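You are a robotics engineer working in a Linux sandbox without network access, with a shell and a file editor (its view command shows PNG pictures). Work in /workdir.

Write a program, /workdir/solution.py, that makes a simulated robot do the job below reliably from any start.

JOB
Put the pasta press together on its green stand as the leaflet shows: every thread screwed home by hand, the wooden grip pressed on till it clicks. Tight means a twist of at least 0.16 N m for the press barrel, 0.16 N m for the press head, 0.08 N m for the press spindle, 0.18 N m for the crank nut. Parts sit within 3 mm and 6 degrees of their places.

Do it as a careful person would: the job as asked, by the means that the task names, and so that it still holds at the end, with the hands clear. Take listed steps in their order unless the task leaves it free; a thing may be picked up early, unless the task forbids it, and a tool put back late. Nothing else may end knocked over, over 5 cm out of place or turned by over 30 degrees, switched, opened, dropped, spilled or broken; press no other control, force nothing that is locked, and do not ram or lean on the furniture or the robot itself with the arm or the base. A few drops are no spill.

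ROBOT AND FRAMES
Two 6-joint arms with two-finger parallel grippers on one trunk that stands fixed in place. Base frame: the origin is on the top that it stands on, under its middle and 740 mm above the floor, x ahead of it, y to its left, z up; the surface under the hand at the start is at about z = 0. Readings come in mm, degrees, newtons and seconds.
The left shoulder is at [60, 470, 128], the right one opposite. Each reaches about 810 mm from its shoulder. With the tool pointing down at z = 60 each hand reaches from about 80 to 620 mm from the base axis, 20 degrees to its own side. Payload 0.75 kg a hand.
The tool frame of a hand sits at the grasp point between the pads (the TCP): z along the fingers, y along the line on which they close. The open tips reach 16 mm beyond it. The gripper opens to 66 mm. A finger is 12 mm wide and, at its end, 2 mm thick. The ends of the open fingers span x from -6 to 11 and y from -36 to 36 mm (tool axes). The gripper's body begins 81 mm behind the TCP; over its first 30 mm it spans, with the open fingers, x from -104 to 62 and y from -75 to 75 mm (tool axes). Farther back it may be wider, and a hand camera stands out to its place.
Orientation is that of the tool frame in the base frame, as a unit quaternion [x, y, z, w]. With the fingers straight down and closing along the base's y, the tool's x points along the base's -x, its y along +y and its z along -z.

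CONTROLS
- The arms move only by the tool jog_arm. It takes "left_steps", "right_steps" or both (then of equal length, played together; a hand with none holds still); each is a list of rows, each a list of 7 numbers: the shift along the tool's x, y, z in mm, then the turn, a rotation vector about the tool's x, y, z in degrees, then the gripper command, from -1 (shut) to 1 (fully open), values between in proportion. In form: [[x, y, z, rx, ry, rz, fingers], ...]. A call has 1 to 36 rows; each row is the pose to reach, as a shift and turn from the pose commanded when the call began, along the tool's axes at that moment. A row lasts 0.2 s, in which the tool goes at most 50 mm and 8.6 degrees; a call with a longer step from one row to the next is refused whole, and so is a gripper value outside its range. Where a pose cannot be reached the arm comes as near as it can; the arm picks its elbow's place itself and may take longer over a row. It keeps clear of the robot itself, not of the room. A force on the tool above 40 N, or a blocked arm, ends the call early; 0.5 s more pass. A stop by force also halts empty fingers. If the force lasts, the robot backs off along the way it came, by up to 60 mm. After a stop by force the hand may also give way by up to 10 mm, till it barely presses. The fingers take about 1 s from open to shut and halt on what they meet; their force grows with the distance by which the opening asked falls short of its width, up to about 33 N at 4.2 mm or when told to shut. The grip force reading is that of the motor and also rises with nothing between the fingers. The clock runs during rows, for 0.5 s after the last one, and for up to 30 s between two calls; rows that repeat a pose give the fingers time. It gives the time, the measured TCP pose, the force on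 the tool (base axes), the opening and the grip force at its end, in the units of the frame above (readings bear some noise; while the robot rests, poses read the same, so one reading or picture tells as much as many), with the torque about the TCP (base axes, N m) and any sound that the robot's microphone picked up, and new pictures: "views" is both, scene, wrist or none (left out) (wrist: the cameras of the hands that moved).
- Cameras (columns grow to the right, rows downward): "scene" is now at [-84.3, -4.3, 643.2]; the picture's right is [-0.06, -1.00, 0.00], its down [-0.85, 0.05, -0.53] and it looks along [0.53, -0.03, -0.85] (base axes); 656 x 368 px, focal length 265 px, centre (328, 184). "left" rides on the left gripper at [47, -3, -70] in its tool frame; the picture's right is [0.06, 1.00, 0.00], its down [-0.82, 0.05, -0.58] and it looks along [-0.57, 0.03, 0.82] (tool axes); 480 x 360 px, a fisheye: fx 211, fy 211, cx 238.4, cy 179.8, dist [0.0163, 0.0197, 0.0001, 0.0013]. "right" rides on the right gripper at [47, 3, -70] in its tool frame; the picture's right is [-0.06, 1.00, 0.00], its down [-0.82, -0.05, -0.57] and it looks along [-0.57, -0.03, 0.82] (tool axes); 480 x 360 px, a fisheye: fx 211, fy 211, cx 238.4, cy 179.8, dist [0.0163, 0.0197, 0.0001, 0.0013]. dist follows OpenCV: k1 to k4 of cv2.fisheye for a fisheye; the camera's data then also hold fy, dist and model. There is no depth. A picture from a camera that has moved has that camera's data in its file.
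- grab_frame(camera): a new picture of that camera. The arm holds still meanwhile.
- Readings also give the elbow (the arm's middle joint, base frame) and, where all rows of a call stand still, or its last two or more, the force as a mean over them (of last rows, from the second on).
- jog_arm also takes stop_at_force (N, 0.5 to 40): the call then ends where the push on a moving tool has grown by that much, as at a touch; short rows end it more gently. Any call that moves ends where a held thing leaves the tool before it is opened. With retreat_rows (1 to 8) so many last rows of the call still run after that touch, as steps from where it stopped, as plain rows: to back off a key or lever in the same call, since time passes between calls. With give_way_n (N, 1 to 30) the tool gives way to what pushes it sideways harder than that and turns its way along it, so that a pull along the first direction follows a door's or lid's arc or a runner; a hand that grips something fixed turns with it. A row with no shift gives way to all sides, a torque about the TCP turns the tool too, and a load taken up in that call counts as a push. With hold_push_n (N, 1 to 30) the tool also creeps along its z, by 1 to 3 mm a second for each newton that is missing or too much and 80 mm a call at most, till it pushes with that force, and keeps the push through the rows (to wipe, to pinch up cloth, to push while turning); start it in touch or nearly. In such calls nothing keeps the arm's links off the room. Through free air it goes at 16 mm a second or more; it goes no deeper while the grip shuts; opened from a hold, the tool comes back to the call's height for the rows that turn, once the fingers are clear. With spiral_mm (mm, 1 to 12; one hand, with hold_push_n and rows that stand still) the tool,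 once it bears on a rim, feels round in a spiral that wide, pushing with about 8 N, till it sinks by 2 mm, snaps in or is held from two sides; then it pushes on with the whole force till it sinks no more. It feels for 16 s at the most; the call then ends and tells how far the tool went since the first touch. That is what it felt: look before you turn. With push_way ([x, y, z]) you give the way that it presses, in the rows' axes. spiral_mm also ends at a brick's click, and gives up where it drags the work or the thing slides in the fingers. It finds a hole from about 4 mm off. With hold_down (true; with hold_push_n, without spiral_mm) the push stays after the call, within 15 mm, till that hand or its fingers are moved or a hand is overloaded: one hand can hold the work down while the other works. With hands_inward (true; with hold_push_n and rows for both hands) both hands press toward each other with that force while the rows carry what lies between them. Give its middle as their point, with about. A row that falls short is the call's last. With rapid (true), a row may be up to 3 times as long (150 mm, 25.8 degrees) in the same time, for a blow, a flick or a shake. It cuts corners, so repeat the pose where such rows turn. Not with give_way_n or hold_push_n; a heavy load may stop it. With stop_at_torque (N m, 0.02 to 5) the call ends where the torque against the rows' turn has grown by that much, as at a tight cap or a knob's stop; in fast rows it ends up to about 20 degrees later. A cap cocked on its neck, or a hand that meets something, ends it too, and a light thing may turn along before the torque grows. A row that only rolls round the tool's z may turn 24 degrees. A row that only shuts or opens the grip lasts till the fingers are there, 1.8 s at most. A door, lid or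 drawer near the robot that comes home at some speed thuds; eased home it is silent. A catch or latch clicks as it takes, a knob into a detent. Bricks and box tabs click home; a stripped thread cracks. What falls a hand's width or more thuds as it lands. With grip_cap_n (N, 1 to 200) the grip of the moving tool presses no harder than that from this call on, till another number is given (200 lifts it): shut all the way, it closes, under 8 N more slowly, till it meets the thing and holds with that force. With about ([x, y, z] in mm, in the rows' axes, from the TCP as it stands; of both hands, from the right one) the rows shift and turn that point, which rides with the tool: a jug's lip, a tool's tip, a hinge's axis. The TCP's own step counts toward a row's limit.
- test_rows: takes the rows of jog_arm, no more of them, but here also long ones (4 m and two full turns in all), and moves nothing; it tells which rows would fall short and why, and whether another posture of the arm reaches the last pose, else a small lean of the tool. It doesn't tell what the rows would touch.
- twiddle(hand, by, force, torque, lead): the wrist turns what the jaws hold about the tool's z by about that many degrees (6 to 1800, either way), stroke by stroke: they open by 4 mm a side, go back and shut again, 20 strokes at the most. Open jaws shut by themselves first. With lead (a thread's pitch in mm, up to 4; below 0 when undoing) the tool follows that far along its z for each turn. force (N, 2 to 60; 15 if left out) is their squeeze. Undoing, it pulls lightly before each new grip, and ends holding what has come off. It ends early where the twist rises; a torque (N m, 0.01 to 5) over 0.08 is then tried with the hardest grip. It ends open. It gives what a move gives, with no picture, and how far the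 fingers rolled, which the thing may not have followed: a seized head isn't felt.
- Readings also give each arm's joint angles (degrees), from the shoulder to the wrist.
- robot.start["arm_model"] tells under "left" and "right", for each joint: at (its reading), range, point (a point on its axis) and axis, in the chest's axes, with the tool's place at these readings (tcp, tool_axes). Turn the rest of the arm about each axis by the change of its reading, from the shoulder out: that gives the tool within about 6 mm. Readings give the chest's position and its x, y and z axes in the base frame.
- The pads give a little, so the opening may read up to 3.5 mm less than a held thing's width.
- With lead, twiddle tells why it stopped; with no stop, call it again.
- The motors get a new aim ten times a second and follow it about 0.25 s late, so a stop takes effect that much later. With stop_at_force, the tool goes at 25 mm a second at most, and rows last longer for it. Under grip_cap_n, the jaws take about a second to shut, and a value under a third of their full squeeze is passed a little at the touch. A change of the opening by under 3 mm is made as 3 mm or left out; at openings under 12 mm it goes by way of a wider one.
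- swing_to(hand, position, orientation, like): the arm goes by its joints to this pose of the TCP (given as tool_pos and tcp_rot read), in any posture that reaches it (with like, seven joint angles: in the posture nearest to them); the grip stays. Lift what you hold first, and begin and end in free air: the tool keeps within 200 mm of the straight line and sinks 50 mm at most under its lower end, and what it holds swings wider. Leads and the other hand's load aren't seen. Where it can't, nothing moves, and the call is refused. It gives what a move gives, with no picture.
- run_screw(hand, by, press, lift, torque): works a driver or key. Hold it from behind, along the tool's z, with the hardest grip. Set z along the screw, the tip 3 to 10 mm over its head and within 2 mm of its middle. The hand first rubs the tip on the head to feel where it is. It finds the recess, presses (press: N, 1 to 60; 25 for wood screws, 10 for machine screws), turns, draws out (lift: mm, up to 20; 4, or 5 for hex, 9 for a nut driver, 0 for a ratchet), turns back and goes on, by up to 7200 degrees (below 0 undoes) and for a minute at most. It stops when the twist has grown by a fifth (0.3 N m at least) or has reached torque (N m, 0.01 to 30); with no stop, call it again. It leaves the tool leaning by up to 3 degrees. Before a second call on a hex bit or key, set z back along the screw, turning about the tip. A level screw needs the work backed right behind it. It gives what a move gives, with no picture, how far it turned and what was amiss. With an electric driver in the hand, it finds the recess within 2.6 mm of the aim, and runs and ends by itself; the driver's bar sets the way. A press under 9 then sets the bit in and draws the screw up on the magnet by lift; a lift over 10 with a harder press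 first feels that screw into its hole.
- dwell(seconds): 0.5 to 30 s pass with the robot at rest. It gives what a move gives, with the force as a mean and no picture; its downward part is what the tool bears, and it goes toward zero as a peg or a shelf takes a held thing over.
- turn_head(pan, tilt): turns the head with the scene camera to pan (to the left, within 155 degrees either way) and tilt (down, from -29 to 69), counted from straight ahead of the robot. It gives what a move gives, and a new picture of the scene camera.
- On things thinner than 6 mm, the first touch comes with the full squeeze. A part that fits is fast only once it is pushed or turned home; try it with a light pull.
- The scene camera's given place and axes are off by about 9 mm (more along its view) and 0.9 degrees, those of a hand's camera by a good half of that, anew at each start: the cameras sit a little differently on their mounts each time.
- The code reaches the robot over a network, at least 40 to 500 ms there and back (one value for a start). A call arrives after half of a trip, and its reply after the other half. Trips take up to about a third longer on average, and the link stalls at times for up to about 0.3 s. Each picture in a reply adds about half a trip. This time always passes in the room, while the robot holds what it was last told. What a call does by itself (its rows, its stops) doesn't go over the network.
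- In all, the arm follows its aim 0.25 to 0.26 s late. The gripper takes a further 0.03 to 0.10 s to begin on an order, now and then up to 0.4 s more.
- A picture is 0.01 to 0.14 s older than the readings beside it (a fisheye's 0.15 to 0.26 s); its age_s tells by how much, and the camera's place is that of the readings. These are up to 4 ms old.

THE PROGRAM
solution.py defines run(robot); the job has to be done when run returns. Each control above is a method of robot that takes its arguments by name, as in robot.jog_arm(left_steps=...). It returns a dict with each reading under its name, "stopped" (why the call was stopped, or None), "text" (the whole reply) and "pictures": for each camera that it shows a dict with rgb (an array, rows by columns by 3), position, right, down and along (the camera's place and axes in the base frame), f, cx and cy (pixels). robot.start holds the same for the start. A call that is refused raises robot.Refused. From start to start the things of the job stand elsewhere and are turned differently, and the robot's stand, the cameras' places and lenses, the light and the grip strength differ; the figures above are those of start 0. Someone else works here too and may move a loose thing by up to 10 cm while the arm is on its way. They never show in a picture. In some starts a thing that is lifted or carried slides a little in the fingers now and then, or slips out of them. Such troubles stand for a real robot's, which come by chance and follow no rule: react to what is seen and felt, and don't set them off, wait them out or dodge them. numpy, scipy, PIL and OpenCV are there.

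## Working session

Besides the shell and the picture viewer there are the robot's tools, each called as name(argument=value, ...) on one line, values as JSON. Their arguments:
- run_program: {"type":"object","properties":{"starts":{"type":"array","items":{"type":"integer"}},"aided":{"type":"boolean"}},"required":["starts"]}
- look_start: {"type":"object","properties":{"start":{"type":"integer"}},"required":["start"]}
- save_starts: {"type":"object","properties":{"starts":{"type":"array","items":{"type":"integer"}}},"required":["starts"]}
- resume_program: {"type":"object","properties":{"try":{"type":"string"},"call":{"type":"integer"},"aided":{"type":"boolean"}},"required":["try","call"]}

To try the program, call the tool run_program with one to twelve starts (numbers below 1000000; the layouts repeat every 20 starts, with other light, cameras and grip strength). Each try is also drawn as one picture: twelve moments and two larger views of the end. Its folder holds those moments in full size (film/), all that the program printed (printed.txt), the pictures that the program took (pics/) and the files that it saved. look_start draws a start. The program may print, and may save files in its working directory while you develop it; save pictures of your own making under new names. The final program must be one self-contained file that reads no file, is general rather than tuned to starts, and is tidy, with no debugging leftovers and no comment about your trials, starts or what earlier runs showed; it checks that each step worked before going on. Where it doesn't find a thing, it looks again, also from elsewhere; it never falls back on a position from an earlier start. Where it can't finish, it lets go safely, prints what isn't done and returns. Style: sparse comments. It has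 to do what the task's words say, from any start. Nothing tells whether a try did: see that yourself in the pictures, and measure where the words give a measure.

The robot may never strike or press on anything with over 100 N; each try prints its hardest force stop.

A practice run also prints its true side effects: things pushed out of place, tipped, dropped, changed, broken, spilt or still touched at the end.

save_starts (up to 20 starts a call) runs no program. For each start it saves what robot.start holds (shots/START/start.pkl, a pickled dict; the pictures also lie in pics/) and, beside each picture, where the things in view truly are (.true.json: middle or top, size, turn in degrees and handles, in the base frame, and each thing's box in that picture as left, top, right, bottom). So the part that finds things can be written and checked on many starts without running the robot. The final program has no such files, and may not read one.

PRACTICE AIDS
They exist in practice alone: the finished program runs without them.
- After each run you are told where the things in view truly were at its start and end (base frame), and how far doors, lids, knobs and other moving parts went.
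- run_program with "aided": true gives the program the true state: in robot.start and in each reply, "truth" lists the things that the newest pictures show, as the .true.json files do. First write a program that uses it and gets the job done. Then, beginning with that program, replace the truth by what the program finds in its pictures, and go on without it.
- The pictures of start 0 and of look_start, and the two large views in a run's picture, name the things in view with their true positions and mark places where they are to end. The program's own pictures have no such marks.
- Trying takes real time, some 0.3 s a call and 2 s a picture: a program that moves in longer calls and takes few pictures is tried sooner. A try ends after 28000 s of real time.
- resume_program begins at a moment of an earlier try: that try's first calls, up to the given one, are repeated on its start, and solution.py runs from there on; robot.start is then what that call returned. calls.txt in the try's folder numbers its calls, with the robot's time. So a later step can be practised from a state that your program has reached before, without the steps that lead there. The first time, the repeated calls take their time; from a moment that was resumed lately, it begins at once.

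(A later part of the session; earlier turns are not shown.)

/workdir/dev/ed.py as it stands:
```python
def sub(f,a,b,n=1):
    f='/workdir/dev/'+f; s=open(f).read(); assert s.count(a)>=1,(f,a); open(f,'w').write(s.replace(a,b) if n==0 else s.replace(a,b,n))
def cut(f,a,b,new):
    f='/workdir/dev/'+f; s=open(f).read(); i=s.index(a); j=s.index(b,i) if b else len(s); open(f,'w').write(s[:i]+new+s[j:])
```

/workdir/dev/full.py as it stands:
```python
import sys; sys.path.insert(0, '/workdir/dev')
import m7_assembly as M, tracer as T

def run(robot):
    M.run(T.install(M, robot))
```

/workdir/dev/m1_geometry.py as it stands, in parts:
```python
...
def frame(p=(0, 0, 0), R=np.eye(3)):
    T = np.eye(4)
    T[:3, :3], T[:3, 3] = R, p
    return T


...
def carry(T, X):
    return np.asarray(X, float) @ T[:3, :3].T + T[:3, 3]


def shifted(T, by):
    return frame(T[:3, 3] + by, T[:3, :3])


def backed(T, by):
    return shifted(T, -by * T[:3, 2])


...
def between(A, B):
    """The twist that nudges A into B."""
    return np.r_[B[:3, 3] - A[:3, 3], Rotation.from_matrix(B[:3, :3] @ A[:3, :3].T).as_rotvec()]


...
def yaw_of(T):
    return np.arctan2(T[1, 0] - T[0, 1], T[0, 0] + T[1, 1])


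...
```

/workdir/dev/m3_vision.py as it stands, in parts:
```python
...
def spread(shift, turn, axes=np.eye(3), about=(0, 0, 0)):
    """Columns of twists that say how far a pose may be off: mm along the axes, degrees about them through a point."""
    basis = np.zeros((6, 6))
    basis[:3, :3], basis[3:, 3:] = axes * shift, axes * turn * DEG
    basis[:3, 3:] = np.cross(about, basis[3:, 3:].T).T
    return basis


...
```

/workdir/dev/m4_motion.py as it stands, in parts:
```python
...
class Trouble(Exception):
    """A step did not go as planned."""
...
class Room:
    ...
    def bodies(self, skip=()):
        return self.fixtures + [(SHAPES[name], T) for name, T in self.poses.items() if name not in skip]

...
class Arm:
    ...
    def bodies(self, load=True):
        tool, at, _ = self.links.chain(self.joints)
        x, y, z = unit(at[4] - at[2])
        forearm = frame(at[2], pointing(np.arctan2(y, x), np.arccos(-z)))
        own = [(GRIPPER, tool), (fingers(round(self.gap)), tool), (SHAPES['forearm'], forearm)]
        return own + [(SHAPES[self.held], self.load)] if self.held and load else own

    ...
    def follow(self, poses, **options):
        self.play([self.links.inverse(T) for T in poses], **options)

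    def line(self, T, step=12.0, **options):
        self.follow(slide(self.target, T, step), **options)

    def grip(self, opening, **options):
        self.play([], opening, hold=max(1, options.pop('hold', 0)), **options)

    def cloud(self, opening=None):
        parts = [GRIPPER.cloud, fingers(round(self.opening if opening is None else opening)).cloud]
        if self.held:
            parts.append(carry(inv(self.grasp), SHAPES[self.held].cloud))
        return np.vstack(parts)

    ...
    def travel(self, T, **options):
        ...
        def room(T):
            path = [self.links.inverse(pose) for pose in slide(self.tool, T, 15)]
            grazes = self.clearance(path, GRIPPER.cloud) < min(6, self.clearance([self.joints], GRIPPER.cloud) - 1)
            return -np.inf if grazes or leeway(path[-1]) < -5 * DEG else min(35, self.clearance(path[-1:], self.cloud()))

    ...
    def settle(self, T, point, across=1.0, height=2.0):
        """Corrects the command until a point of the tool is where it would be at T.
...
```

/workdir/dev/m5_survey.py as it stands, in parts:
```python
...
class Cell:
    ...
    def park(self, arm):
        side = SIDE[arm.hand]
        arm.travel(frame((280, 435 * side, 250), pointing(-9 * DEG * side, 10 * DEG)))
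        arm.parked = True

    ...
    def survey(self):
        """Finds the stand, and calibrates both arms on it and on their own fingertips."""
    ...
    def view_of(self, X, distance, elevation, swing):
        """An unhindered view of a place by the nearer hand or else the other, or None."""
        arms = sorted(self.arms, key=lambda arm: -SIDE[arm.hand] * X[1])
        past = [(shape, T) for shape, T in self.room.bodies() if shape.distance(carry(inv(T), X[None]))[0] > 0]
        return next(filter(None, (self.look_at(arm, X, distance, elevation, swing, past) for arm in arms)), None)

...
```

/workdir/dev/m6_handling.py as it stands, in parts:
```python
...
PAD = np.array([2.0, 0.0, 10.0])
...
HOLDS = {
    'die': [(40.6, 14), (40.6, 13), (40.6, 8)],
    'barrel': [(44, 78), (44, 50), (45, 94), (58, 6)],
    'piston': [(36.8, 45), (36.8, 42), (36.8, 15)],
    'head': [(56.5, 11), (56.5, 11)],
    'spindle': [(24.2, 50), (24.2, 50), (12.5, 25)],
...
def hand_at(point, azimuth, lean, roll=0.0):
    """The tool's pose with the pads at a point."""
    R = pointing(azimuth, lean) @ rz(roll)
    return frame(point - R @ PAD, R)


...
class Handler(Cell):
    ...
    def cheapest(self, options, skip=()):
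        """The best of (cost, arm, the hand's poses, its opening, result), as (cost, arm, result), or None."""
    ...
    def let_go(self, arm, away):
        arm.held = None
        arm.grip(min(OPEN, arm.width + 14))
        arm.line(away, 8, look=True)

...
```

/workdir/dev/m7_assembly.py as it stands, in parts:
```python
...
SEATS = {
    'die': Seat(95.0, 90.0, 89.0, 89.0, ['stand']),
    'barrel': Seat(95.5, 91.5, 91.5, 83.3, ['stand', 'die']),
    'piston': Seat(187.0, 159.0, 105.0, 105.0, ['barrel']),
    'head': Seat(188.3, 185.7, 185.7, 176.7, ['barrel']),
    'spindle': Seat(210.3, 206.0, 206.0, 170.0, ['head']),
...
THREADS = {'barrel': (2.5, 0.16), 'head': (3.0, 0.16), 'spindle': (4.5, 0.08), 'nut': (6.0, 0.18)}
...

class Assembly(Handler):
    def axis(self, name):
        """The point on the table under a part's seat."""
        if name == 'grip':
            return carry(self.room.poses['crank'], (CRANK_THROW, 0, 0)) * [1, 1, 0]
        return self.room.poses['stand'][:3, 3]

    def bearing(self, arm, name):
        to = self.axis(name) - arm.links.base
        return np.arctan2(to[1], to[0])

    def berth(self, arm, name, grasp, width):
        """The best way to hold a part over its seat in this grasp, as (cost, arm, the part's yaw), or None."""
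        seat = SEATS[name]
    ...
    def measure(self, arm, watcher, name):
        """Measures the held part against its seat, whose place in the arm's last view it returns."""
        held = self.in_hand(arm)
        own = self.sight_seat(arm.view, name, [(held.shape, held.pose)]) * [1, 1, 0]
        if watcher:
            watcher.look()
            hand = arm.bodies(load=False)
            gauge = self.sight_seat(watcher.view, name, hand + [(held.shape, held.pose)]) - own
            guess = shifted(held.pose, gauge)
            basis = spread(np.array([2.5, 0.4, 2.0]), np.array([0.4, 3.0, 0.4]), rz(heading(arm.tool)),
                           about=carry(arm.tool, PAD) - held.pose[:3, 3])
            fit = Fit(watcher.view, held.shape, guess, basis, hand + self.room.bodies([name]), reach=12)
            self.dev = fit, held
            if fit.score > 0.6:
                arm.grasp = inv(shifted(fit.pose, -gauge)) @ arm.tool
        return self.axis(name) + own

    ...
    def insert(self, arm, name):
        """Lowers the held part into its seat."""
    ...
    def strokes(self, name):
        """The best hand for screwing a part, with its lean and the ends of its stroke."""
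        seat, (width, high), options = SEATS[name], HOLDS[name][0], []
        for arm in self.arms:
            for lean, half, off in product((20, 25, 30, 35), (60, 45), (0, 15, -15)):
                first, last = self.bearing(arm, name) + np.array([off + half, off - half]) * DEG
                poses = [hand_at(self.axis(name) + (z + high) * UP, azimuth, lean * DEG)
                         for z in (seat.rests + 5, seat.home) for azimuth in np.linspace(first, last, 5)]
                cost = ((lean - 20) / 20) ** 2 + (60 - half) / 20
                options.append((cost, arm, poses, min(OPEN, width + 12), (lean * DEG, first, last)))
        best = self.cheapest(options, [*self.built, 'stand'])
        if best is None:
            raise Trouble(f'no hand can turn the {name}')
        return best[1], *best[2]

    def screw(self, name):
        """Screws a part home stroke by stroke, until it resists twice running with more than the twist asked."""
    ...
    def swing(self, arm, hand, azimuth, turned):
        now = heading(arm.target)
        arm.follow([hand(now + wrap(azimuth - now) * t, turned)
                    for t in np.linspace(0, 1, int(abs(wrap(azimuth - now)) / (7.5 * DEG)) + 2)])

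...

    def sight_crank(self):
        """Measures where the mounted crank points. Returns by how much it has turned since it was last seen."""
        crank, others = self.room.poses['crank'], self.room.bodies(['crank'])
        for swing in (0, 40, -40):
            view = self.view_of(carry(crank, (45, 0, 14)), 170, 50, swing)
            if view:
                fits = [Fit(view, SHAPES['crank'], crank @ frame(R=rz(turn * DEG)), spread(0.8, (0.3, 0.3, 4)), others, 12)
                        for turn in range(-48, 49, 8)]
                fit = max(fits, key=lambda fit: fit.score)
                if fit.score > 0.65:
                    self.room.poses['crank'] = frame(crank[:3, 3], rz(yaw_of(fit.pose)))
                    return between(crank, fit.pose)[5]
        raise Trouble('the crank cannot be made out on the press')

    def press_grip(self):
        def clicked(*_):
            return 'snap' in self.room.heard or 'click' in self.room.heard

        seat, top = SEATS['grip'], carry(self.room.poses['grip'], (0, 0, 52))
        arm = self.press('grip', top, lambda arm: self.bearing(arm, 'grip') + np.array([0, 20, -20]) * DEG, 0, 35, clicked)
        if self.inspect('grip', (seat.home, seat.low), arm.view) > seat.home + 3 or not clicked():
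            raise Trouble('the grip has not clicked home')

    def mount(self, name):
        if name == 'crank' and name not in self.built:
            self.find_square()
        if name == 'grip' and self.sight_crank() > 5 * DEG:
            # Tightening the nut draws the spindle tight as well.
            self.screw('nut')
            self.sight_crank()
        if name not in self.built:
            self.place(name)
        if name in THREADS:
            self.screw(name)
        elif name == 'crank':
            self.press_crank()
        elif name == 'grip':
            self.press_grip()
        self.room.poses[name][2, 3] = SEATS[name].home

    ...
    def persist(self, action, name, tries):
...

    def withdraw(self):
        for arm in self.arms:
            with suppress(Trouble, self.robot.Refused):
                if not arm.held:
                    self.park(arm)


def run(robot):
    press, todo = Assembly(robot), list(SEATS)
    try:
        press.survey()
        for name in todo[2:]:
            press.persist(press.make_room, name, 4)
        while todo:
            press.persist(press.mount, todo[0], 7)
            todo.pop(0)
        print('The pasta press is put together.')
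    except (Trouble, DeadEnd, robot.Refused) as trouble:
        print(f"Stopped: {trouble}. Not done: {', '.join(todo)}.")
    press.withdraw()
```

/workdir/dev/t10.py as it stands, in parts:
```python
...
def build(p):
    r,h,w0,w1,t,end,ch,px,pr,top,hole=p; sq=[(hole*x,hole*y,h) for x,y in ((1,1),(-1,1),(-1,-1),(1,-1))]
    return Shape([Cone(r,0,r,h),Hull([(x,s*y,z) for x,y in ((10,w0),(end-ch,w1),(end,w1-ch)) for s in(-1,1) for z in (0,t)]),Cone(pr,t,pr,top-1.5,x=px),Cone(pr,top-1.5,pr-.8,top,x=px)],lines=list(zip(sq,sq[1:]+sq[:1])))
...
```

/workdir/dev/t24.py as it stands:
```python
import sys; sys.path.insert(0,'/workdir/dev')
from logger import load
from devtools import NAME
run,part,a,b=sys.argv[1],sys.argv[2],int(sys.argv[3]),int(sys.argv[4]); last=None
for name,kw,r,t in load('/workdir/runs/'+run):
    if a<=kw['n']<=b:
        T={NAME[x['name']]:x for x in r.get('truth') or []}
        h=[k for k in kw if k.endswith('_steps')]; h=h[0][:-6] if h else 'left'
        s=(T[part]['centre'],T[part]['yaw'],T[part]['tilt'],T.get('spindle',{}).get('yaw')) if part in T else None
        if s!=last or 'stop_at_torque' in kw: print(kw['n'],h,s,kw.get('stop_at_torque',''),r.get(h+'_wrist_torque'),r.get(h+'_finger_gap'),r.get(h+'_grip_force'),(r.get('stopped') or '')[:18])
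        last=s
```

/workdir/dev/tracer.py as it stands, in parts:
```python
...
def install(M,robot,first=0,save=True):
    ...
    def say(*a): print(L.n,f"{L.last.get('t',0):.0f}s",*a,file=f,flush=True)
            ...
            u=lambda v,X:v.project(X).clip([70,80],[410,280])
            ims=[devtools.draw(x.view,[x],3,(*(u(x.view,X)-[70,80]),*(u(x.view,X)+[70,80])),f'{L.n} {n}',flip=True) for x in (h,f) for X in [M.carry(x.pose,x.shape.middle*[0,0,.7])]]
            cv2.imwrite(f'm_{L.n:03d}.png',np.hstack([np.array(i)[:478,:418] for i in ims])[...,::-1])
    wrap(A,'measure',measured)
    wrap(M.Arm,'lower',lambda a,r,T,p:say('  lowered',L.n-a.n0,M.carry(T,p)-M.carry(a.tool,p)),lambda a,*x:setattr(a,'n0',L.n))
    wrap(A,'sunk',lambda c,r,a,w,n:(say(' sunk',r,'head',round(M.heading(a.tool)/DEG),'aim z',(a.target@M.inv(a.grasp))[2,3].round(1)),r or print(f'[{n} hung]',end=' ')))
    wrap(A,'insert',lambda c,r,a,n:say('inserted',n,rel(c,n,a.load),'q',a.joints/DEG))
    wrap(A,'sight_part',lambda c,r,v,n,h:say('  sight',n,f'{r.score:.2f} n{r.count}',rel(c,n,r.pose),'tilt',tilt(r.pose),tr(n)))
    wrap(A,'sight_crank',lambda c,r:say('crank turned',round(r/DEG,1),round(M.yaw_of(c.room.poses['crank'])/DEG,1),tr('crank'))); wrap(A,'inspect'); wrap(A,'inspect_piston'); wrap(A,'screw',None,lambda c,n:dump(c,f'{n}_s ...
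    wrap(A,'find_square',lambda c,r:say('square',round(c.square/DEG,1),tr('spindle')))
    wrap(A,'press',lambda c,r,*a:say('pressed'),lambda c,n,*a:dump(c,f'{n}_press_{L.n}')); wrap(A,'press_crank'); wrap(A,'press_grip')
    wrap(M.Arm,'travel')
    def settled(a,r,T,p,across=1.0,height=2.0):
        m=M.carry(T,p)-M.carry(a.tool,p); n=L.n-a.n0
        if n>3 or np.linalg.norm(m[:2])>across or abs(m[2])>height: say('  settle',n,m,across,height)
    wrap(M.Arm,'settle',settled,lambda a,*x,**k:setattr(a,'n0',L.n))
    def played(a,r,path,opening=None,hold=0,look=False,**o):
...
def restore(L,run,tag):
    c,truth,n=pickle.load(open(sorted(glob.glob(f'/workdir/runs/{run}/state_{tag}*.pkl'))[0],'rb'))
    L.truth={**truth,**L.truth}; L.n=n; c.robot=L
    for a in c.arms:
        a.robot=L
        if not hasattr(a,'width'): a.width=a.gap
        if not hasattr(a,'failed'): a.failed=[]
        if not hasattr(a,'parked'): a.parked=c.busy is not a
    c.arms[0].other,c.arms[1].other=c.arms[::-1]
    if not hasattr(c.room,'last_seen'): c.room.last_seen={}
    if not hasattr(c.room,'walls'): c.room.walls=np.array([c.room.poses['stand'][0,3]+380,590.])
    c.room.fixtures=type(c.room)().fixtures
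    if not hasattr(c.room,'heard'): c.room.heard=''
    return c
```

```bash
cd /workdir/dev; python3 t24.py 043_start108 nut 408 440 | cut -c1-120; echo ...; python3 t24.py 043_start108 nut 498 526| cut -c1-140; echo; python3 t24.py 043_start112 nut 415 432| cut -c1-120;echo ...;  python3 t24.py 043_start112 nut 495 523| cut -c1-140
```

```text
408 left ([298.0, -19.0, 285.0], -12.0, 1, 55.0)  None None None 
409 right ([301.0, -20.0, 274.0], -13.0, 1, 55.0)  [-0.09, 0.08, 0.06] 24.0 30.4 
411 left ([301.0, -21.0, 274.0], -13.0, 1, 55.0)  None None None 
412 right ([301.0, -21.0, 273.0], -13.0, 1, 55.0)  [-0.06, 0.12, -0.01] 24.0 31.3 
413 right ([300.0, -20.0, 272.0], -13.0, 1, 55.0)  [-0.05, -0.02, -0.03] 24.0 30.6 
414 right ([300.0, -20.0, 270.0], -13.0, 1, 55.0)  [-0.12, 0.04, 0.0] 24.0 30.2 
415 right ([300.0, -20.0, 268.0], -13.0, 1, 55.0)  [-0.1, 0.07, -0.04] 24.0 31.7 
416 right ([300.0, -20.0, 266.0], -13.0, 1, 55.0)  [-0.09, 0.03, -0.03] 24.0 30.7 
417 right ([300.0, -21.0, 263.0], -13.0, 1, 55.0)  [-0.06, 0.09, 0.02] 24.0 30.8 
418 right ([300.0, -20.0, 255.0], -9.0, 0, 55.0)  [-0.11, 0.0, -0.09] 23.4 30.3 
427 right ([300.0, -20.0, 255.0], -129.0, 0, 55.0) 0.21 [0.06, -0.03, 0.09] 25.0 30.8 
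430 right ([300.0, -20.0, 255.0], -126.0, 0, 55.0)  [0.08, -0.03, -0.06] 23.0 31.1 
431 right ([300.0, -20.0, 254.0], 114.0, 0, 55.0) 0.21 [0.01, -0.22, 0.08] 23.0 30.7 
435 right ([300.0, -20.0, 254.0], 113.0, 0, 55.0)  [0.03, -0.13, -0.08] 24.6 30.9 
436 right ([300.0, -20.0, 254.0], -8.0, 0, 55.0) 0.21 [0.1, 0.02, 0.1] 24.6 31.6 
...
498 right ([300.0, -20.0, 249.0], -9.0, 0, 55.0)  [-0.01, 0.07, 0.03] 35.5 0.1 
503 right ([300.0, -20.0, 249.0], -129.0, 0, 55.0) 0.21 [0.1, 0.04, 0.11] 25.0 31.0 
506 right ([300.0, -20.0, 249.0], -127.0, 0, 55.0)  [-0.21, 0.03, -0.01] 23.4 31.2 
507 right ([300.0, -20.0, 248.0], 113.0, 0, 55.0) 0.21 [0.13, -0.14, 0.1] 23.4 31.4 
511 right ([300.0, -20.0, 248.0], 110.0, 0, 55.0)  [0.06, 0.06, -0.03] 24.3 30.3 
512 right ([300.0, -20.0, 248.0], -10.0, 0, 51.0) 0.21 [-0.03, -0.05, 0.01] 24.3 30.6 stopped in row 19 
518 right ([300.0, -20.0, 248.0], -10.0, 0, 53.0) 0.21 [0.15, -0.22, -0.21] 23.4 30.9 stopped in row 5 (
522 right ([300.0, -20.0, 248.0], -14.0, 0, 51.0) 0.44999999999999996 [0.24, 0.09, 0.03] 23.4 31.4 stopped in row 6 (

415 left ([299.0, 80.0, 275.0], 83.0, 0, -134.0)  None None None 
417 left ([299.0, 79.0, 272.0], 83.0, 0, -134.0)  [0.13, 0.08, 0.07] 24.8 32.9 
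418 left ([300.0, 80.0, 270.0], 83.0, 0, -134.0)  [0.12, 0.04, 0.04] 24.8 32.9 
419 left ([300.0, 80.0, 269.0], 83.0, 0, -134.0)  [0.12, 0.1, 0.02] 24.8 33.3 
420 left ([301.0, 81.0, 267.0], 83.0, 0, -134.0)  [0.11, 0.1, 0.01] 24.8 32.9 
421 left ([299.0, 80.0, 266.0], 83.0, 0, -134.0)  [0.18, 0.05, 0.0] 24.8 32.6 
422 left ([299.0, 80.0, 264.0], 83.0, 0, -134.0)  [0.15, 0.03, 0.02] 24.8 33.1 
423 left ([298.0, 80.0, 261.0], 83.0, 0, -134.0)  [0.2, 0.04, 0.03] 24.8 33.4 
424 left ([300.0, 80.0, 257.0], 84.0, 1, -134.0)  [0.13, 0.05, 0.01] 24.8 33.2 
426 left ([300.0, 80.0, 255.0], 85.0, 0, -134.0)  [0.13, 0.04, 0.01] 38.8 0.0 
432 left ([300.0, 80.0, 255.0], 83.0, 0, -134.0)  [-0.07, 0.01, -0.09] 24.8 33.2 
...
495 left ([300.0, 80.0, 249.0], -37.0, 0, -135.0) 0.21 [-0.07, -0.22, 0.08] 24.8 33.1 
499 left ([300.0, 80.0, 248.0], -156.0, 0, -135.0) 0.21 [-0.1, -0.05, 0.08] 24.8 32.9 
503 left ([300.0, 80.0, 248.0], 84.0, 0, -136.0) 0.21 [-0.06, -0.33, 0.19] 23.4 32.6 
507 left ([300.0, 80.0, 248.0], 74.0, 0, -140.0) 0.21 [-0.25, -0.07, -0.19] 24.8 32.6 stopped in row 3 (
513 left ([300.0, 80.0, 248.0], 71.0, 0, -140.0) 0.21 [-0.21, -0.01, 0.02] 23.4 32.7 stopped in row 3 (
519 left ([300.0, 80.0, 248.0], 67.0, 0, -140.0) 0.44999999999999996 [0.17, 0.02, 0.22] 24.8 33.3 
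```

```bash
cd /workdir/dev; cat > nut.py <<'E'
import sys; sys.path.insert(0, '/workdir/dev')
import m7_assembly as M, tracer as T
from m7_assembly import *
def go(robot,run,tag,name='nut',par='press spindle',full=2160):
    L=T.install(M,robot); c=T.restore(L,run,tag)
    seat,(turns,twist),(width,high)=SEATS[name],THREADS[name],HOLDS[name][0]
    arm,lean,first,last=c.strokes(name); axis,lead,wide=c.axis(name),(seat.rests-seat.home)/turns,min(OPEN,width+12)
    def hand(az,turned): return hand_at(axis+(max(seat.rests-lead*turned,seat.home)+high)*UP,az,lean)
    c.use(arm); mid=(first+last)/2
    arm.travel(backed(hand(mid,0),40),opening=wide); arm.line(hand(mid,0),6,look=True)
    S={'a':0}
    rel=lambda: L.truth[T.LONG[name]]['yaw']-L.truth[par]['yaw']
    S['r']=rel(); p0=L.truth[par]['yaw']
    def upd():
        d=(S['r']-rel()+180)%360-180; S['a']+=d; S['r']=rel(); return S['a']
    def stroke(angle,limit=None,fine=0):
        t=S['a']/360; c.swing(arm,hand,first,t); arm.settle(hand(first,t),PAD,1.2,2.0); arm.grip(0); b=upd(); g=arm.gap
        if fine:
            for a in np.arange(fine,angle+.1,fine):
                arm.follow([hand(first-a*DEG,t+a/360)]); print(f"{a:.0f}:{upd():.0f}/{L.truth[par]['yaw']-p0:.0f}/{arm.torque[2]:.2f}/{arm.gap}",end=' ')
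        else:
            arm.follow([hand(first-a,t+a/(2*np.pi)) for a in np.linspace(0,angle*DEG,int(angle/7)+2)[1:]],hold=1,**({'stop_at_torque':limit} if limit else {}))
        st=bool(arm.stopped); e=upd(); tz=arm.torque[2]; arm.grip(wide)
        if e>full-150: print(f"\n[{b:.0f} g{g} ->{e:.0f} ->{upd():.0f} par{L.truth[par]['yaw']-p0:.0f} stop{st:d} Tz{tz} {c.room.heard.strip()}]",end='')
    while S['a']<full-45: stroke(min(120,full-40-S['a']))
    stroke(81,fine=3)
    for k in range(6): stroke(30+3*k,0.45)
    for k in range(3): stroke(60,None)
E
cat > ../solution.py <<'E'
import sys; sys.path.insert(0, '/workdir/dev')
import nut
def run(robot): nut.go(robot,'043_start108','nut_screw')
E
ls ../runs/043_start108/state_nut*
```

```text
../runs/043_start108/state_nut_398.pkl
../runs/043_start108/state_nut_screw_421.pkl
```

resume_program(try="043_start108", call=421, aided=true)

```text
start 108: the program ran to its end; ended at 1236 s after 156 calls; force stops 0; side effects: none; picture: runs/044_start108/film.png
truly, at the start (base frame, mm): spaghetti die middle [351.0, 193.0, 8.0], turned 178.0 degrees; blue piston middle [193.0, 78.0, 31.0], turned 158.0 degrees; press crank middle [218.0, -142.0, 17.0], turned -39.0 degrees; press barrel middle [412.0, 309.0, 27.0], turned 179.0 degrees; press head middle [122.0, -60.0, 17.0], turned -4.0 degrees; press spindle middle [140.0, -248.0, 13.0], turned 133.0 degrees; crank nut middle [263.0, -252.0, 7.0], turned -75.0 degrees; wooden crank grip middle [436.0, -107.0, 12.0], turned 168.0 degrees; spindle holder middle [370.0, -170.0, 16.0], turned -90.0 degrees; pasta press leaflet middle [603.0, -41.0, 133.0], turned -93.0 degrees
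truly, at the end (base frame, mm): spaghetti die middle [300.0, -20.0, 97.0], turned 173.0 degrees; blue piston middle [300.0, -20.0, 136.0], turned 163.0 degrees; press crank middle [324.0, 8.0, 246.0], turned 49.0 degrees; press barrel middle [300.0, -20.0, 136.0], turned -13.0 degrees; press head middle [300.0, -20.0, 194.0], turned 39.0 degrees; press spindle middle [300.0, -20.0, 212.0], turned 51.0 degrees; crank nut middle [300.0, -20.0, 248.0], turned -21.0 degrees; wooden crank grip middle [436.0, -107.0, 12.0], turned 168.0 degrees; spindle holder middle [370.0, -170.0, 16.0], turned -90.0 degrees; pasta press leaflet middle [603.0, -41.0, 133.0], turned -93.0 degrees

[1934 g25.0 ->2054 ->2054 par0 stop0 Tz0.1 ]
[2052 g23.4 ->2119 ->2119 par0 stop0 Tz0.02 ]3:2122/0/0.05/25.0 6:2125/0/0.07/25.0 9:2128/0/0.09/25.0 12:2131/0/0.07/25.0 15:2134/0/0.13/25.0 18:2137/0/0.07/25.0 21:2140/0/0.09/25.0 24:2143/0/0.07/25.0 27:2146/0/0.06/25.0 30:2149/0/0.09/25.0 33:2152/0/0.13/25.0 36:2153/-1/0.17/25.0 39:2154/-4/0.16/25.0 42:2156/-4/0.29/25.0 45:2156/-4/0.26/25.0 48:2156/-4/0.18/25.0 51:2156/-4/0.13/24.6 54:2156/-4/0.11/24.3 57:2156/-4/0.06/24.0 60:2156/-4/-0.02/23.7 63:2156/-4/0.21/23.4 66:2158/-4/0.29/23.4 69:2160/-4/0.42/23.4 72:2161/-4/0.48/23.4 75:2163/-4/0.57/23.4 78:2165/-4/0.63/23.4 81:2166/-4/0.57/23.7 
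[2119 g25.0 ->2166 ->2166 par-4 stop0 Tz0.57 ]
[2166 g25.0 ->2166 ->2166 par-4 stop0 Tz0.36 ]
[2166 g25.0 ->2166 ->2166 par-4 stop1 Tz0.04 ]
[2166 g25.0 ->2167 ->2167 par-4 stop1 Tz-0.05 ]
[2167 g25.0 ->2167 ->2167 par-4 stop1 Tz-0.01 ]
[2167 g25.0 ->2167 ->2167 par-4 stop1 Tz0.01 ]
[2167 g25.0 ->2167 ->2167 par-4 stop1 Tz-0.05 ]
[2167 g25.0 ->2167 ->2167 par-4 stop0 Tz0.14 ]
[2167 g25.0 ->2168 ->2168 par-4 stop0 Tz0.17 ]
[2168 g25.0 ->2168 ->2168 par-4 stop0 Tz0.14 ]
```

```bash
cd /workdir/dev; python3 - <<'E'
from ed import *
cut('m7_assembly.py','    def sight_crank(self):','    def press_grip','''    def sight_crank(self):
        """Measures where the mounted crank points, and keeps count of how far it has been turned back."""
        poses = self.room.poses
        crank, others = poses['crank'], self.room.bodies(['crank', 'grip'])
        for swing in (0, 40, -40):
            view = self.view_of(carry(crank, (45, 0, 14)), 170, 50, swing)
            if view:
                fits = [Fit(view, SHAPES['crank'], crank @ frame(R=rz(turn * DEG)), spread(0.8, (0.3, 0.3, 4)), others, 12)
                        for turn in range(-48, 49, 8)]
                fit = max(fits, key=lambda fit: fit.score)
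                if fit.score > 0.65:
                    self.slack = max(0, self.slack + between(crank, fit.pose)[5])
                    poses['crank'] = frame(crank[:3, 3], rz(yaw_of(fit.pose)))
                    if 'grip' in self.built:
                        poses['grip'][:2, 3] = self.axis('grip')[:2]
                    return
        raise Trouble('the crank cannot be made out on the press')

    def keep_tight(self, name='nut'):
        """A crank that has been turned back has slackened the spindle; screwing the nut on draws it tight again."""
        self.sight_crank()
        if self.slack > 2.5 * DEG:
            self.screw(name)
            self.slack = 0.0
            self.sight_crank()

''')
cut('m7_assembly.py',"        if name == 'grip' and self.sight_crank()","        if name not in self.built:\n            self.place","""        if name == 'grip':
            self.keep_tight()
""")
sub('m7_assembly.py','''class Assembly(Handler):
''','''class Assembly(Handler):
    def __init__(self, robot):
        super().__init__(robot)
        self.square, self.slack = 0.0, 0.0

''')
sub('m7_assembly.py',"""        best = self.cheapest(options, [*self.built, 'stand'])
        if best is None:
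            raise Trouble(f'no hand can turn""","""        best = self.cheapest(options, {*self.built, 'stand'} - {'grip'})
        if best is None:
            raise Trouble(f'no hand can turn""")
cut('m7_assembly.py','    def withdraw(self):',None,'''    def withdraw(self):
        """Parks the hands, after lowering whatever they still hold."""
        for arm in self.arms:
            with suppress(Trouble, self.robot.Refused):
                if arm.held:
                    arm.line(shifted(arm.tool, -carry(arm.tool, arm.cloud())[:, 2].min() * UP), 5, stop_at_force=12)
                    self.let_go(arm, backed(arm.tool, 40))
                self.park(arm)


def run(robot):
    press, todo = Assembly(robot), list(SEATS)
    try:
        press.survey()
        for name in todo[2:]:
            press.persist(press.make_room, name, 4)
        while todo:
            press.persist(press.mount, todo[0], 7)
            todo.pop(0)
        press.persist(press.keep_tight, 'nut', 3)
        print('The pasta press is put together.')
    except (Trouble, DeadEnd, robot.Refused) as trouble:
        print(f"Stopped: {trouble}. Not done: {', '.join(todo) or 'the last check that the spindle is tight'}.")
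    press.withdraw()
''')
sub('m7_assembly.py',"            self.dev = fit, held\n","            self.dev = fit, held  # DEV\n")
sub('tracer.py',"say('crank turned',round(r/DEG,1),","say('crank slack',round(c.slack/DEG,1),")
sub('tracer.py',"    c.room.fixtures=","    if not hasattr(c,'slack'): c.slack=0.\n    c.room.fixtures=")
E
cat > build.py <<'E'
"""dev only: concatenates the modules into one file"""
import glob,re,sys
HEAD='''"""Puts the pasta press together on its stand.

The hand cameras are calibrated on the stand. Each part is then found by fitting its shape to their pictures,
picked up, lowered into its seat while the other hand's camera watches, and screwed or pressed home.
"""
'''
parts=[]
for f in sorted(glob.glob('/workdir/dev/m[1-7]_*.py')):
    s=open(f).read(); s=re.sub(r'^from m\d_\w+ import \*\n+','',s); s=re.sub(r'.*# DEV\n','',s); parts.append(s.strip('\n'))
open(sys.argv[1] if len(sys.argv)>1 else '/workdir/solution.py','w').write(HEAD+'\n\n\n'.join(parts)+'\n')
E
python3 build.py /tmp/sol.py; python3 -m pyflakes /tmp/sol.py 2>&1 | head; wc /tmp/sol.py; awk 'length>125' /tmp/sol.py | wc -l; cp full.py ../solution.py
```

```text
python3.13: No module named pyflakes
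 1991 12373 98754 /tmp/sol.py
5
```

run_program(starts=[113,114,115,116,117,118,119,109], aided=true)

```text
start 113: the program ran to its end; ended at 1267 s after 577 calls; force stops 0; side effects: none; picture: runs/045_start113/film.png
truly, at the start (base frame, mm): spaghetti die middle [315.0, 231.0, 8.0], turned 102.0 degrees; blue piston middle [413.0, 117.0, 31.0], turned -52.0 degrees; press crank middle [268.0, -269.0, 17.0], turned -172.0 degrees; press barrel middle [428.0, 1.0, 27.0], turned -59.0 degrees; press head middle [184.0, 26.0, 17.0], turned 180.0 degrees; press spindle middle [442.0, -109.0, 13.0], turned 144.0 degrees; crank nut middle [455.0, -289.0, 7.0], turned 5.0 degrees; wooden crank grip middle [124.0, -93.0, 12.0], turned -2.0 degrees; spindle holder middle [370.0, -170.0, 16.0], turned -90.0 degrees; pasta press leaflet middle [608.0, -39.0, 133.0], turned -92.0 degrees
truly, at the end (base frame, mm): press crank middle [295.0, 16.0, 246.0], turned 98.0 degrees; press barrel middle [300.0, -20.0, 136.0], turned 90.0 degrees; press head middle [300.0, -20.0, 194.0], turned -145.0 degrees; press spindle middle [300.0, -20.0, 212.0], turned 8.0 degrees; crank nut middle [300.0, -20.0, 248.0], turned 40.0 degrees; wooden crank grip middle [289.0, 55.0, 267.0], turned -140.0 degrees; spindle holder middle [370.0, -170.0, 16.0], turned -90.0 degrees
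[31 play: the die slipped out of the fingers] [38 found die t2] [barrel hung] [piston hung] [crank hung] [crank hung] [crank hung] The pasta press is put together.

start 114: the program ran to its end; ended at 1553 s after 666 calls; force stops 0; side effects: none; picture: runs/045_start114/film.png
truly, at the start (base frame, mm): spaghetti die middle [244.0, 242.0, 8.0], turned -169.0 degrees; blue piston middle [65.0, 61.0, 31.0], turned -93.0 degrees; press crank middle [146.0, -41.0, 17.0], turned 145.0 degrees; press barrel middle [248.0, 324.0, 27.0], turned 180.0 degrees; press head middle [349.0, 221.0, 17.0], turned -87.0 degrees; press spindle middle [166.0, 66.0, 13.0], turned -147.0 degrees; crank nut middle [402.0, -187.0, 7.0], turned 160.0 degrees; wooden crank grip middle [424.0, -240.0, 12.0], turned -1.0 degrees; spindle holder middle [370.0, -120.0, 16.0], turned -90.0 degrees; pasta press leaflet middle [605.0, 61.0, 133.0], turned -89.0 degrees
truly, at the end (base frame, mm): press crank middle [299.0, 66.0, 246.0], turned 91.0 degrees; press barrel middle [300.0, 30.0, 136.0], turned -108.0 degrees; press head middle [300.0, 30.0, 194.0], turned -138.0 degrees; press spindle middle [300.0, 30.0, 212.0], turned 2.0 degrees; crank nut middle [300.0, 30.0, 248.0], turned 138.0 degrees; wooden crank grip middle [298.0, 106.0, 267.0], turned -123.0 degrees; spindle holder middle [370.0, -120.0, 16.0], turned -90.0 degrees
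[die hung] [head hung] [head hung] [head hung] [head hung] [head hung] [head hung] [head hung] [head hung] [262 play: the head has slid far in the fingers] [265 play: the head slipped out of the fingers] [grip hung] [grip hung] The pasta press is put together.

start 115: the program ran to its end; ended at 1294 s after 572 calls; force stops 0; side effects: none; picture: runs/045_start115/film.png
truly, at the start (base frame, mm): spaghetti die middle [430.0, 111.0, 8.0], turned 112.0 degrees; blue piston middle [118.0, 223.0, 31.0], turned -95.0 degrees; press crank middle [134.0, -123.0, 17.0], turned 54.0 degrees; press barrel middle [349.0, 445.0, 27.0], turned 103.0 degrees; press head middle [153.0, 82.0, 17.0], turned 153.0 degrees; press spindle middle [237.0, 304.0, 13.0], turned -76.0 degrees; crank nut middle [41.0, 88.0, 7.0], turned -79.0 degrees; wooden crank grip middle [405.0, -219.0, 12.0], turned -5.0 degrees; spindle holder middle [370.0, -20.0, 16.0], turned -90.0 degrees; pasta press leaflet middle [578.0, 133.0, 133.0], turned -92.0 degrees
truly, at the end (base frame, mm): press crank middle [321.0, 100.0, 246.0], turned -55.0 degrees; press barrel middle [300.0, 130.0, 136.0], turned 120.0 degrees; press head middle [300.0, 130.0, 194.0], turned 159.0 degrees; press spindle middle [300.0, 130.0, 212.0], turned 35.0 degrees; crank nut middle [300.0, 130.0, 248.0], turned -59.0 degrees; wooden crank grip middle [343.0, 68.0, 267.0], turned -110.0 degrees
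[162 travel: the right arm was stopped on its way] [crank hung] The pasta press is put together.

start 116: the program ran to its end; ended at 1373 s after 604 calls; force stops 0; side effects: none; picture: runs/045_start116/film.png
truly, at the start (base frame, mm): spaghetti die middle [185.0, 126.0, 8.0], turned -51.0 degrees; blue piston middle [334.0, 158.0, 31.0], turned 129.0 degrees; press crank middle [103.0, -225.0, 17.0], turned -76.0 degrees; press barrel middle [135.0, -50.0, 27.0], turned 119.0 degrees; press head middle [273.0, 233.0, 17.0], turned 2.0 degrees; press spindle middle [247.0, -257.0, 13.0], turned -157.0 degrees; crank nut middle [442.0, -32.0, 7.0], turned -48.0 degrees; wooden crank grip middle [235.0, -166.0, 12.0], turned 165.0 degrees; spindle holder middle [370.0, -170.0, 16.0], turned -90.0 degrees; pasta press leaflet middle [600.0, -120.0, 133.0], turned -94.0 degrees
truly, at the end (base frame, mm): press crank middle [306.0, -56.0, 246.0], turned -81.0 degrees; press barrel middle [300.0, -20.0, 136.0], turned 101.0 degrees; press head middle [300.0, -20.0, 194.0], turned 32.0 degrees; press spindle middle [300.0, -20.0, 212.0], turned 11.0 degrees; crank nut middle [300.0, -20.0, 248.0], turned -104.0 degrees; wooden crank grip middle [312.0, -95.0, 267.0], turned -148.0 degrees; spindle holder middle [370.0, -170.0, 16.0], turned -90.0 degrees
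[piston hung] [nut hung] The pasta press is put together.

start 117: the program ran to its end; ended at 1331 s after 598 calls; force stops 0; side effects: none; picture: runs/045_start117/film.png
truly, at the start (base frame, mm): spaghetti die middle [126.0, -28.0, 8.0], turned 75.0 degrees; blue piston middle [217.0, 324.0, 31.0], turned -149.0 degrees; press crank middle [213.0, -205.0, 17.0], turned -76.0 degrees; press barrel middle [340.0, 248.0, 27.0], turned -142.0 degrees; press head middle [105.0, 156.0, 17.0], turned -30.0 degrees; press spindle middle [263.0, -355.0, 13.0], turned 143.0 degrees; crank nut middle [185.0, -11.0, 7.0], turned 69.0 degrees; wooden crank grip middle [407.0, -294.0, 12.0], turned 169.0 degrees; spindle holder middle [370.0, -120.0, 16.0], turned -90.0 degrees; pasta press leaflet middle [541.0, 85.0, 133.0], turned -91.0 degrees
truly, at the end (base frame, mm): press crank middle [328.0, 7.0, 246.0], turned -40.0 degrees; press barrel middle [300.0, 30.0, 136.0], turned -16.0 degrees; press head middle [300.0, 30.0, 194.0], turned -40.0 degrees; press spindle middle [300.0, 30.0, 212.0], turned 51.0 degrees; crank nut middle [300.0, 30.0, 248.0], turned 31.0 degrees; wooden crank grip middle [358.0, -19.0, 267.0], turned -117.0 degrees; spindle holder middle [370.0, -120.0, 16.0], turned -90.0 degrees
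[356 play: the crank slipped out of the fingers] [368 found crank t2] [crank hung] [nut hung] [nut hung] [nut hung] [nut hung] [grip hung] The pasta press is put together.

start 118: the program ran to its end; ended at 1736 s after 701 calls; force stops 0; side effects: none; picture: runs/045_start118/film.png
truly, at the start (base frame, mm): spaghetti die middle [292.0, 173.0, 8.0], turned -112.0 degrees; blue piston middle [151.0, 231.0, 31.0], turned -161.0 degrees; press crank middle [221.0, 79.0, 17.0], turned 155.0 degrees; press barrel middle [289.0, 284.0, 27.0], turned 17.0 degrees; press head middle [241.0, -23.0, 17.0], turned 117.0 degrees; press spindle middle [261.0, -297.0, 13.0], turned -6.0 degrees; crank nut middle [365.0, 139.0, 7.0], turned -134.0 degrees; wooden crank grip middle [495.0, -172.0, 12.0], turned 175.0 degrees; spindle holder middle [420.0, -170.0, 16.0], turned -90.0 degrees; pasta press leaflet middle [646.0, -60.0, 133.0], turned -87.0 degrees
truly, at the end (base frame, mm): press crank middle [355.0, 16.0, 246.0], turned 82.0 degrees; press barrel middle [350.0, -20.0, 136.0], turned -15.0 degrees; press head middle [350.0, -20.0, 194.0], turned 103.0 degrees; press spindle middle [350.0, -20.0, 212.0], turned 83.0 degrees; crank nut middle [350.0, -20.0, 248.0], turned -52.0 degrees; wooden crank grip middle [360.0, 55.0, 267.0], turned -81.0 degrees; spindle holder middle [420.0, -170.0, 16.0], turned -90.0 degrees
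[piston hung] [piston hung] [piston hung] [piston hung] [piston hung] [piston hung] [406 play: the crank slipped out of the fingers] [418 found crank t1] [crank hung] [nut hung] [nut hung] [nut hung] [nut hung] [651 pick: something is in the way of the grip] The pasta press is put together.

start 119: the program ran to its end; ended at 1411 s after 626 calls; force stops 0; side effects: none; picture: runs/045_start119/film.png
truly, at the start (base frame, mm): spaghetti die middle [278.0, 111.0, 8.0], turned 75.0 degrees; blue piston middle [193.0, -75.0, 31.0], turned -20.0 degrees; press crank middle [465.0, 22.0, 17.0], turned 112.0 degrees; press barrel middle [431.0, 154.0, 27.0], turned -76.0 degrees; press head middle [158.0, 153.0, 17.0], turned -108.0 degrees; press spindle middle [426.0, -98.0, 12.0], turned -19.0 degrees; crank nut middle [234.0, -308.0, 7.0], turned 57.0 degrees; wooden crank grip middle [216.0, -153.0, 12.0], turned 68.0 degrees; spindle holder middle [420.0, -170.0, 16.0], turned -90.0 degrees; pasta press leaflet middle [623.0, 26.0, 133.0], turned -93.0 degrees
truly, at the end (base frame, mm): press crank middle [370.0, 10.0, 246.0], turned 56.0 degrees; press barrel middle [350.0, -20.0, 136.0], turned -20.0 degrees; press head middle [350.0, -20.0, 194.0], turned -127.0 degrees; press spindle middle [350.0, -20.0, 212.0], turned -33.0 degrees; crank nut middle [350.0, -20.0, 248.0], turned -49.0 degrees; wooden crank grip middle [392.0, 43.0, 267.0], turned 150.0 degrees; spindle holder middle [422.0, -173.0, 16.0], turned -93.0 degrees
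[die hung] [crank hung] [crank hung] The pasta press is put together.

start 109: the program ran to its end; ended at 1390 s after 578 calls; force stops 0; side effects: none; picture: runs/045_start109/film.png
truly, at the start (base frame, mm): spaghetti die middle [413.0, 121.0, 8.0], turned -66.0 degrees; blue piston middle [327.0, 252.0, 31.0], turned 19.0 degrees; press crank middle [224.0, -106.0, 17.0], turned -31.0 degrees; press barrel middle [398.0, 354.0, 27.0], turned -122.0 degrees; press head middle [180.0, 298.0, 17.0], turned -81.0 degrees; press spindle middle [146.0, 122.0, 13.0], turned -136.0 degrees; crank nut middle [288.0, -214.0, 7.0], turned 107.0 degrees; wooden crank grip middle [185.0, 32.0, 12.0], turned 124.0 degrees; spindle holder middle [370.0, -70.0, 16.0], turned -90.0 degrees; pasta press leaflet middle [582.0, 53.0, 133.0], turned -87.0 degrees
truly, at the end (base frame, mm): press crank middle [334.0, 67.0, 246.0], turned -22.0 degrees; press barrel middle [300.0, 80.0, 136.0], turned 7.0 degrees; press head middle [300.0, 80.0, 194.0], turned 23.0 degrees; press spindle middle [300.0, 80.0, 212.0], turned -111.0 degrees; crank nut middle [300.0, 80.0, 248.0], turned -122.0 degrees; wooden crank grip middle [371.0, 52.0, 267.0], turned -124.0 degrees; spindle holder middle [370.0, -70.0, 16.0], turned -90.0 degrees
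[63 refit: the barrel is not where it was] [piston hung] [262 refit: the spindle is not where it was] [crank hung] [grip hung] The pasta press is put together.
```

```bash
cd /workdir; python3 dev/turns.py 045; grep -h "  text" runs/045_*/trace.txt | grep -v "heard: snap" | cut -c1-200 | head -20; grep -H "crank slack" runs/045_*/trace.txt | cut -c10-90
```

```text
045_start109 barrel 1/1 (0.06 -0.02* -0.36* 0.03*) | head 0/0 (0.06 -0.36* -0.26* -0.19*) | spindle 1/1 (0.07 -0.14* -0.17* -0.17*) | nut -11/-11 (0.08 -0.2* -0.19* 0.31)
045_start113 barrel 0/0 (0.1 -0.28* -0.09* -0.02*) | head -1/-1 (0.11 -0.31* -0.34* -0.13*) | spindle 1/0 (0.05 -0.18* -0.19* -0.2*) | nut -26/-26 (0.08 -0.16* -0.23* -0.04*)
045_start114 barrel 0/0 (0.13 -0.26* -0.05* 0.0*) | head 5/5 (0.1 -0.32* -0.03* -0.12*) | spindle 1/0 (0.07 -0.16* -0.19* -0.2*) | nut -9/-9 (0.09 -0.07* -0.19* 0.33)
045_start115 barrel 0/0 (0.09 -0.25* -0.28* -0.32*) | head 0/0 (0.1 -0.33* -0.35* -0.24*) | spindle 3/0 (0.06 -0.2* -0.18* -0.19*) | nut -1/-1 (0.06 -0.11* -0.01* -0.03*)
045_start116 barrel 2/2 (0.11 -0.23* -0.26* -0.07*) | head 3/-1 (0.05 -0.3* -0.23* -0.36*) | spindle 0/1 (0.03 -0.16* -0.19* -0.18*) | nut -26/-26 (0.09 -0.17* -0.22* -0.19*)
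045_start117 barrel 0/0 (0.09 -0.27* -0.17* -0.16*) | head 3/0 (0.09 -0.29* -0.31* -0.32*) | spindle 0/0 (0.04 -0.13* -0.19* -0.24*) | nut -22/-22 (0.09 -0.19* -0.17* 0.02)
045_start118 barrel 0/0 (0.09 -0.23* -0.28* -0.32*) | head -1/-1 (0.08 -0.35* -0.26* -0.17*) | spindle 2/0 (0.12 -0.13* -0.17* -0.24*) | nut -13/-12 (0.19 -0.25* -0.22* -0.22*)
045_start119 barrel 0/0 (0.1 -0.28* -0.08* -0.09*) | head 0/0 (0.1 -0.29* -0.34* -0.16*) | spindle 2/0 (0.08 -0.2* -0.2* -0.23*) | nut -11/-11 (0.09 -0.16* -0.24* -0.1*)
162 379s   text the right upper arm leant on something, up to 39 N stopped in row 32 (right hand): the arm was blocked; the commanded pose is now the measured one
163 380s   text the right upper arm leant on something, up to 16 N
164 381s   text the right upper arm leant on something, up to 7 N
165 382s   text the right upper arm leant on something, up to 15 N
166 383s   text the right upper arm leant on something, up to 24 N
167 385s   text the right upper arm leant on something, up to 14 N
start109/trace.txt:529 1294s crank slack 0.0 -21.7 true [334.0, 67.0, 246.0] y-22
start109/trace.txt:576 1384s crank slack 0.0 -21.9 true [334.0, 67.0, 246.0] y-22
start113/trace.txt:531 1175s crank slack 0.0 97.6 true [295.0, 16.0, 246.0] y98 t
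start113/trace.txt:575 1260s crank slack 0.0 96.8 true [295.0, 16.0, 246.0] y98 t
start114/trace.txt:604 1435s crank slack 0.0 90.8 true [299.0, 66.0, 246.0] y91 t
start114/trace.txt:664 1547s crank slack 0.0 90.4 true [299.0, 66.0, 246.0] y91 t
start115/trace.txt:527 1214s crank slack 0.0 -55.6 true [321.0, 100.0, 246.0] y-5
start115/trace.txt:570 1289s crank slack 0.3 -55.3 true [321.0, 100.0, 246.0] y-5
start116/trace.txt:562 1282s crank slack 1.4 -80.5 true [306.0, -56.0, 246.0] y-8
start116/trace.txt:602 1367s crank slack 2.1 -79.8 true [306.0, -56.0, 246.0] y-8
start117/trace.txt:550 1234s crank slack 0.0 -40.5 true [328.0, 7.0, 246.0] y-40 
start117/trace.txt:596 1324s crank slack 0.6 -40.0 true [328.0, 7.0, 246.0] y-40 
start118/trace.txt:628 1553s crank slack 0.0 82.4 true [355.0, 16.0, 246.0] y82 t
start118/trace.txt:654 1634s crank slack 0.0 82.2 true [355.0, 16.0, 246.0] y82 t
start118/trace.txt:699 1729s crank slack 0.0 81.9 true [355.0, 16.0, 246.0] y82 t
start119/trace.txt:567 1285s crank slack 0.0 55.0 true [370.0, 10.0, 246.0] y56 t
start119/trace.txt:624 1405s crank slack 0.1 55.0 true [370.0, 10.0, 246.0] y56 t
```

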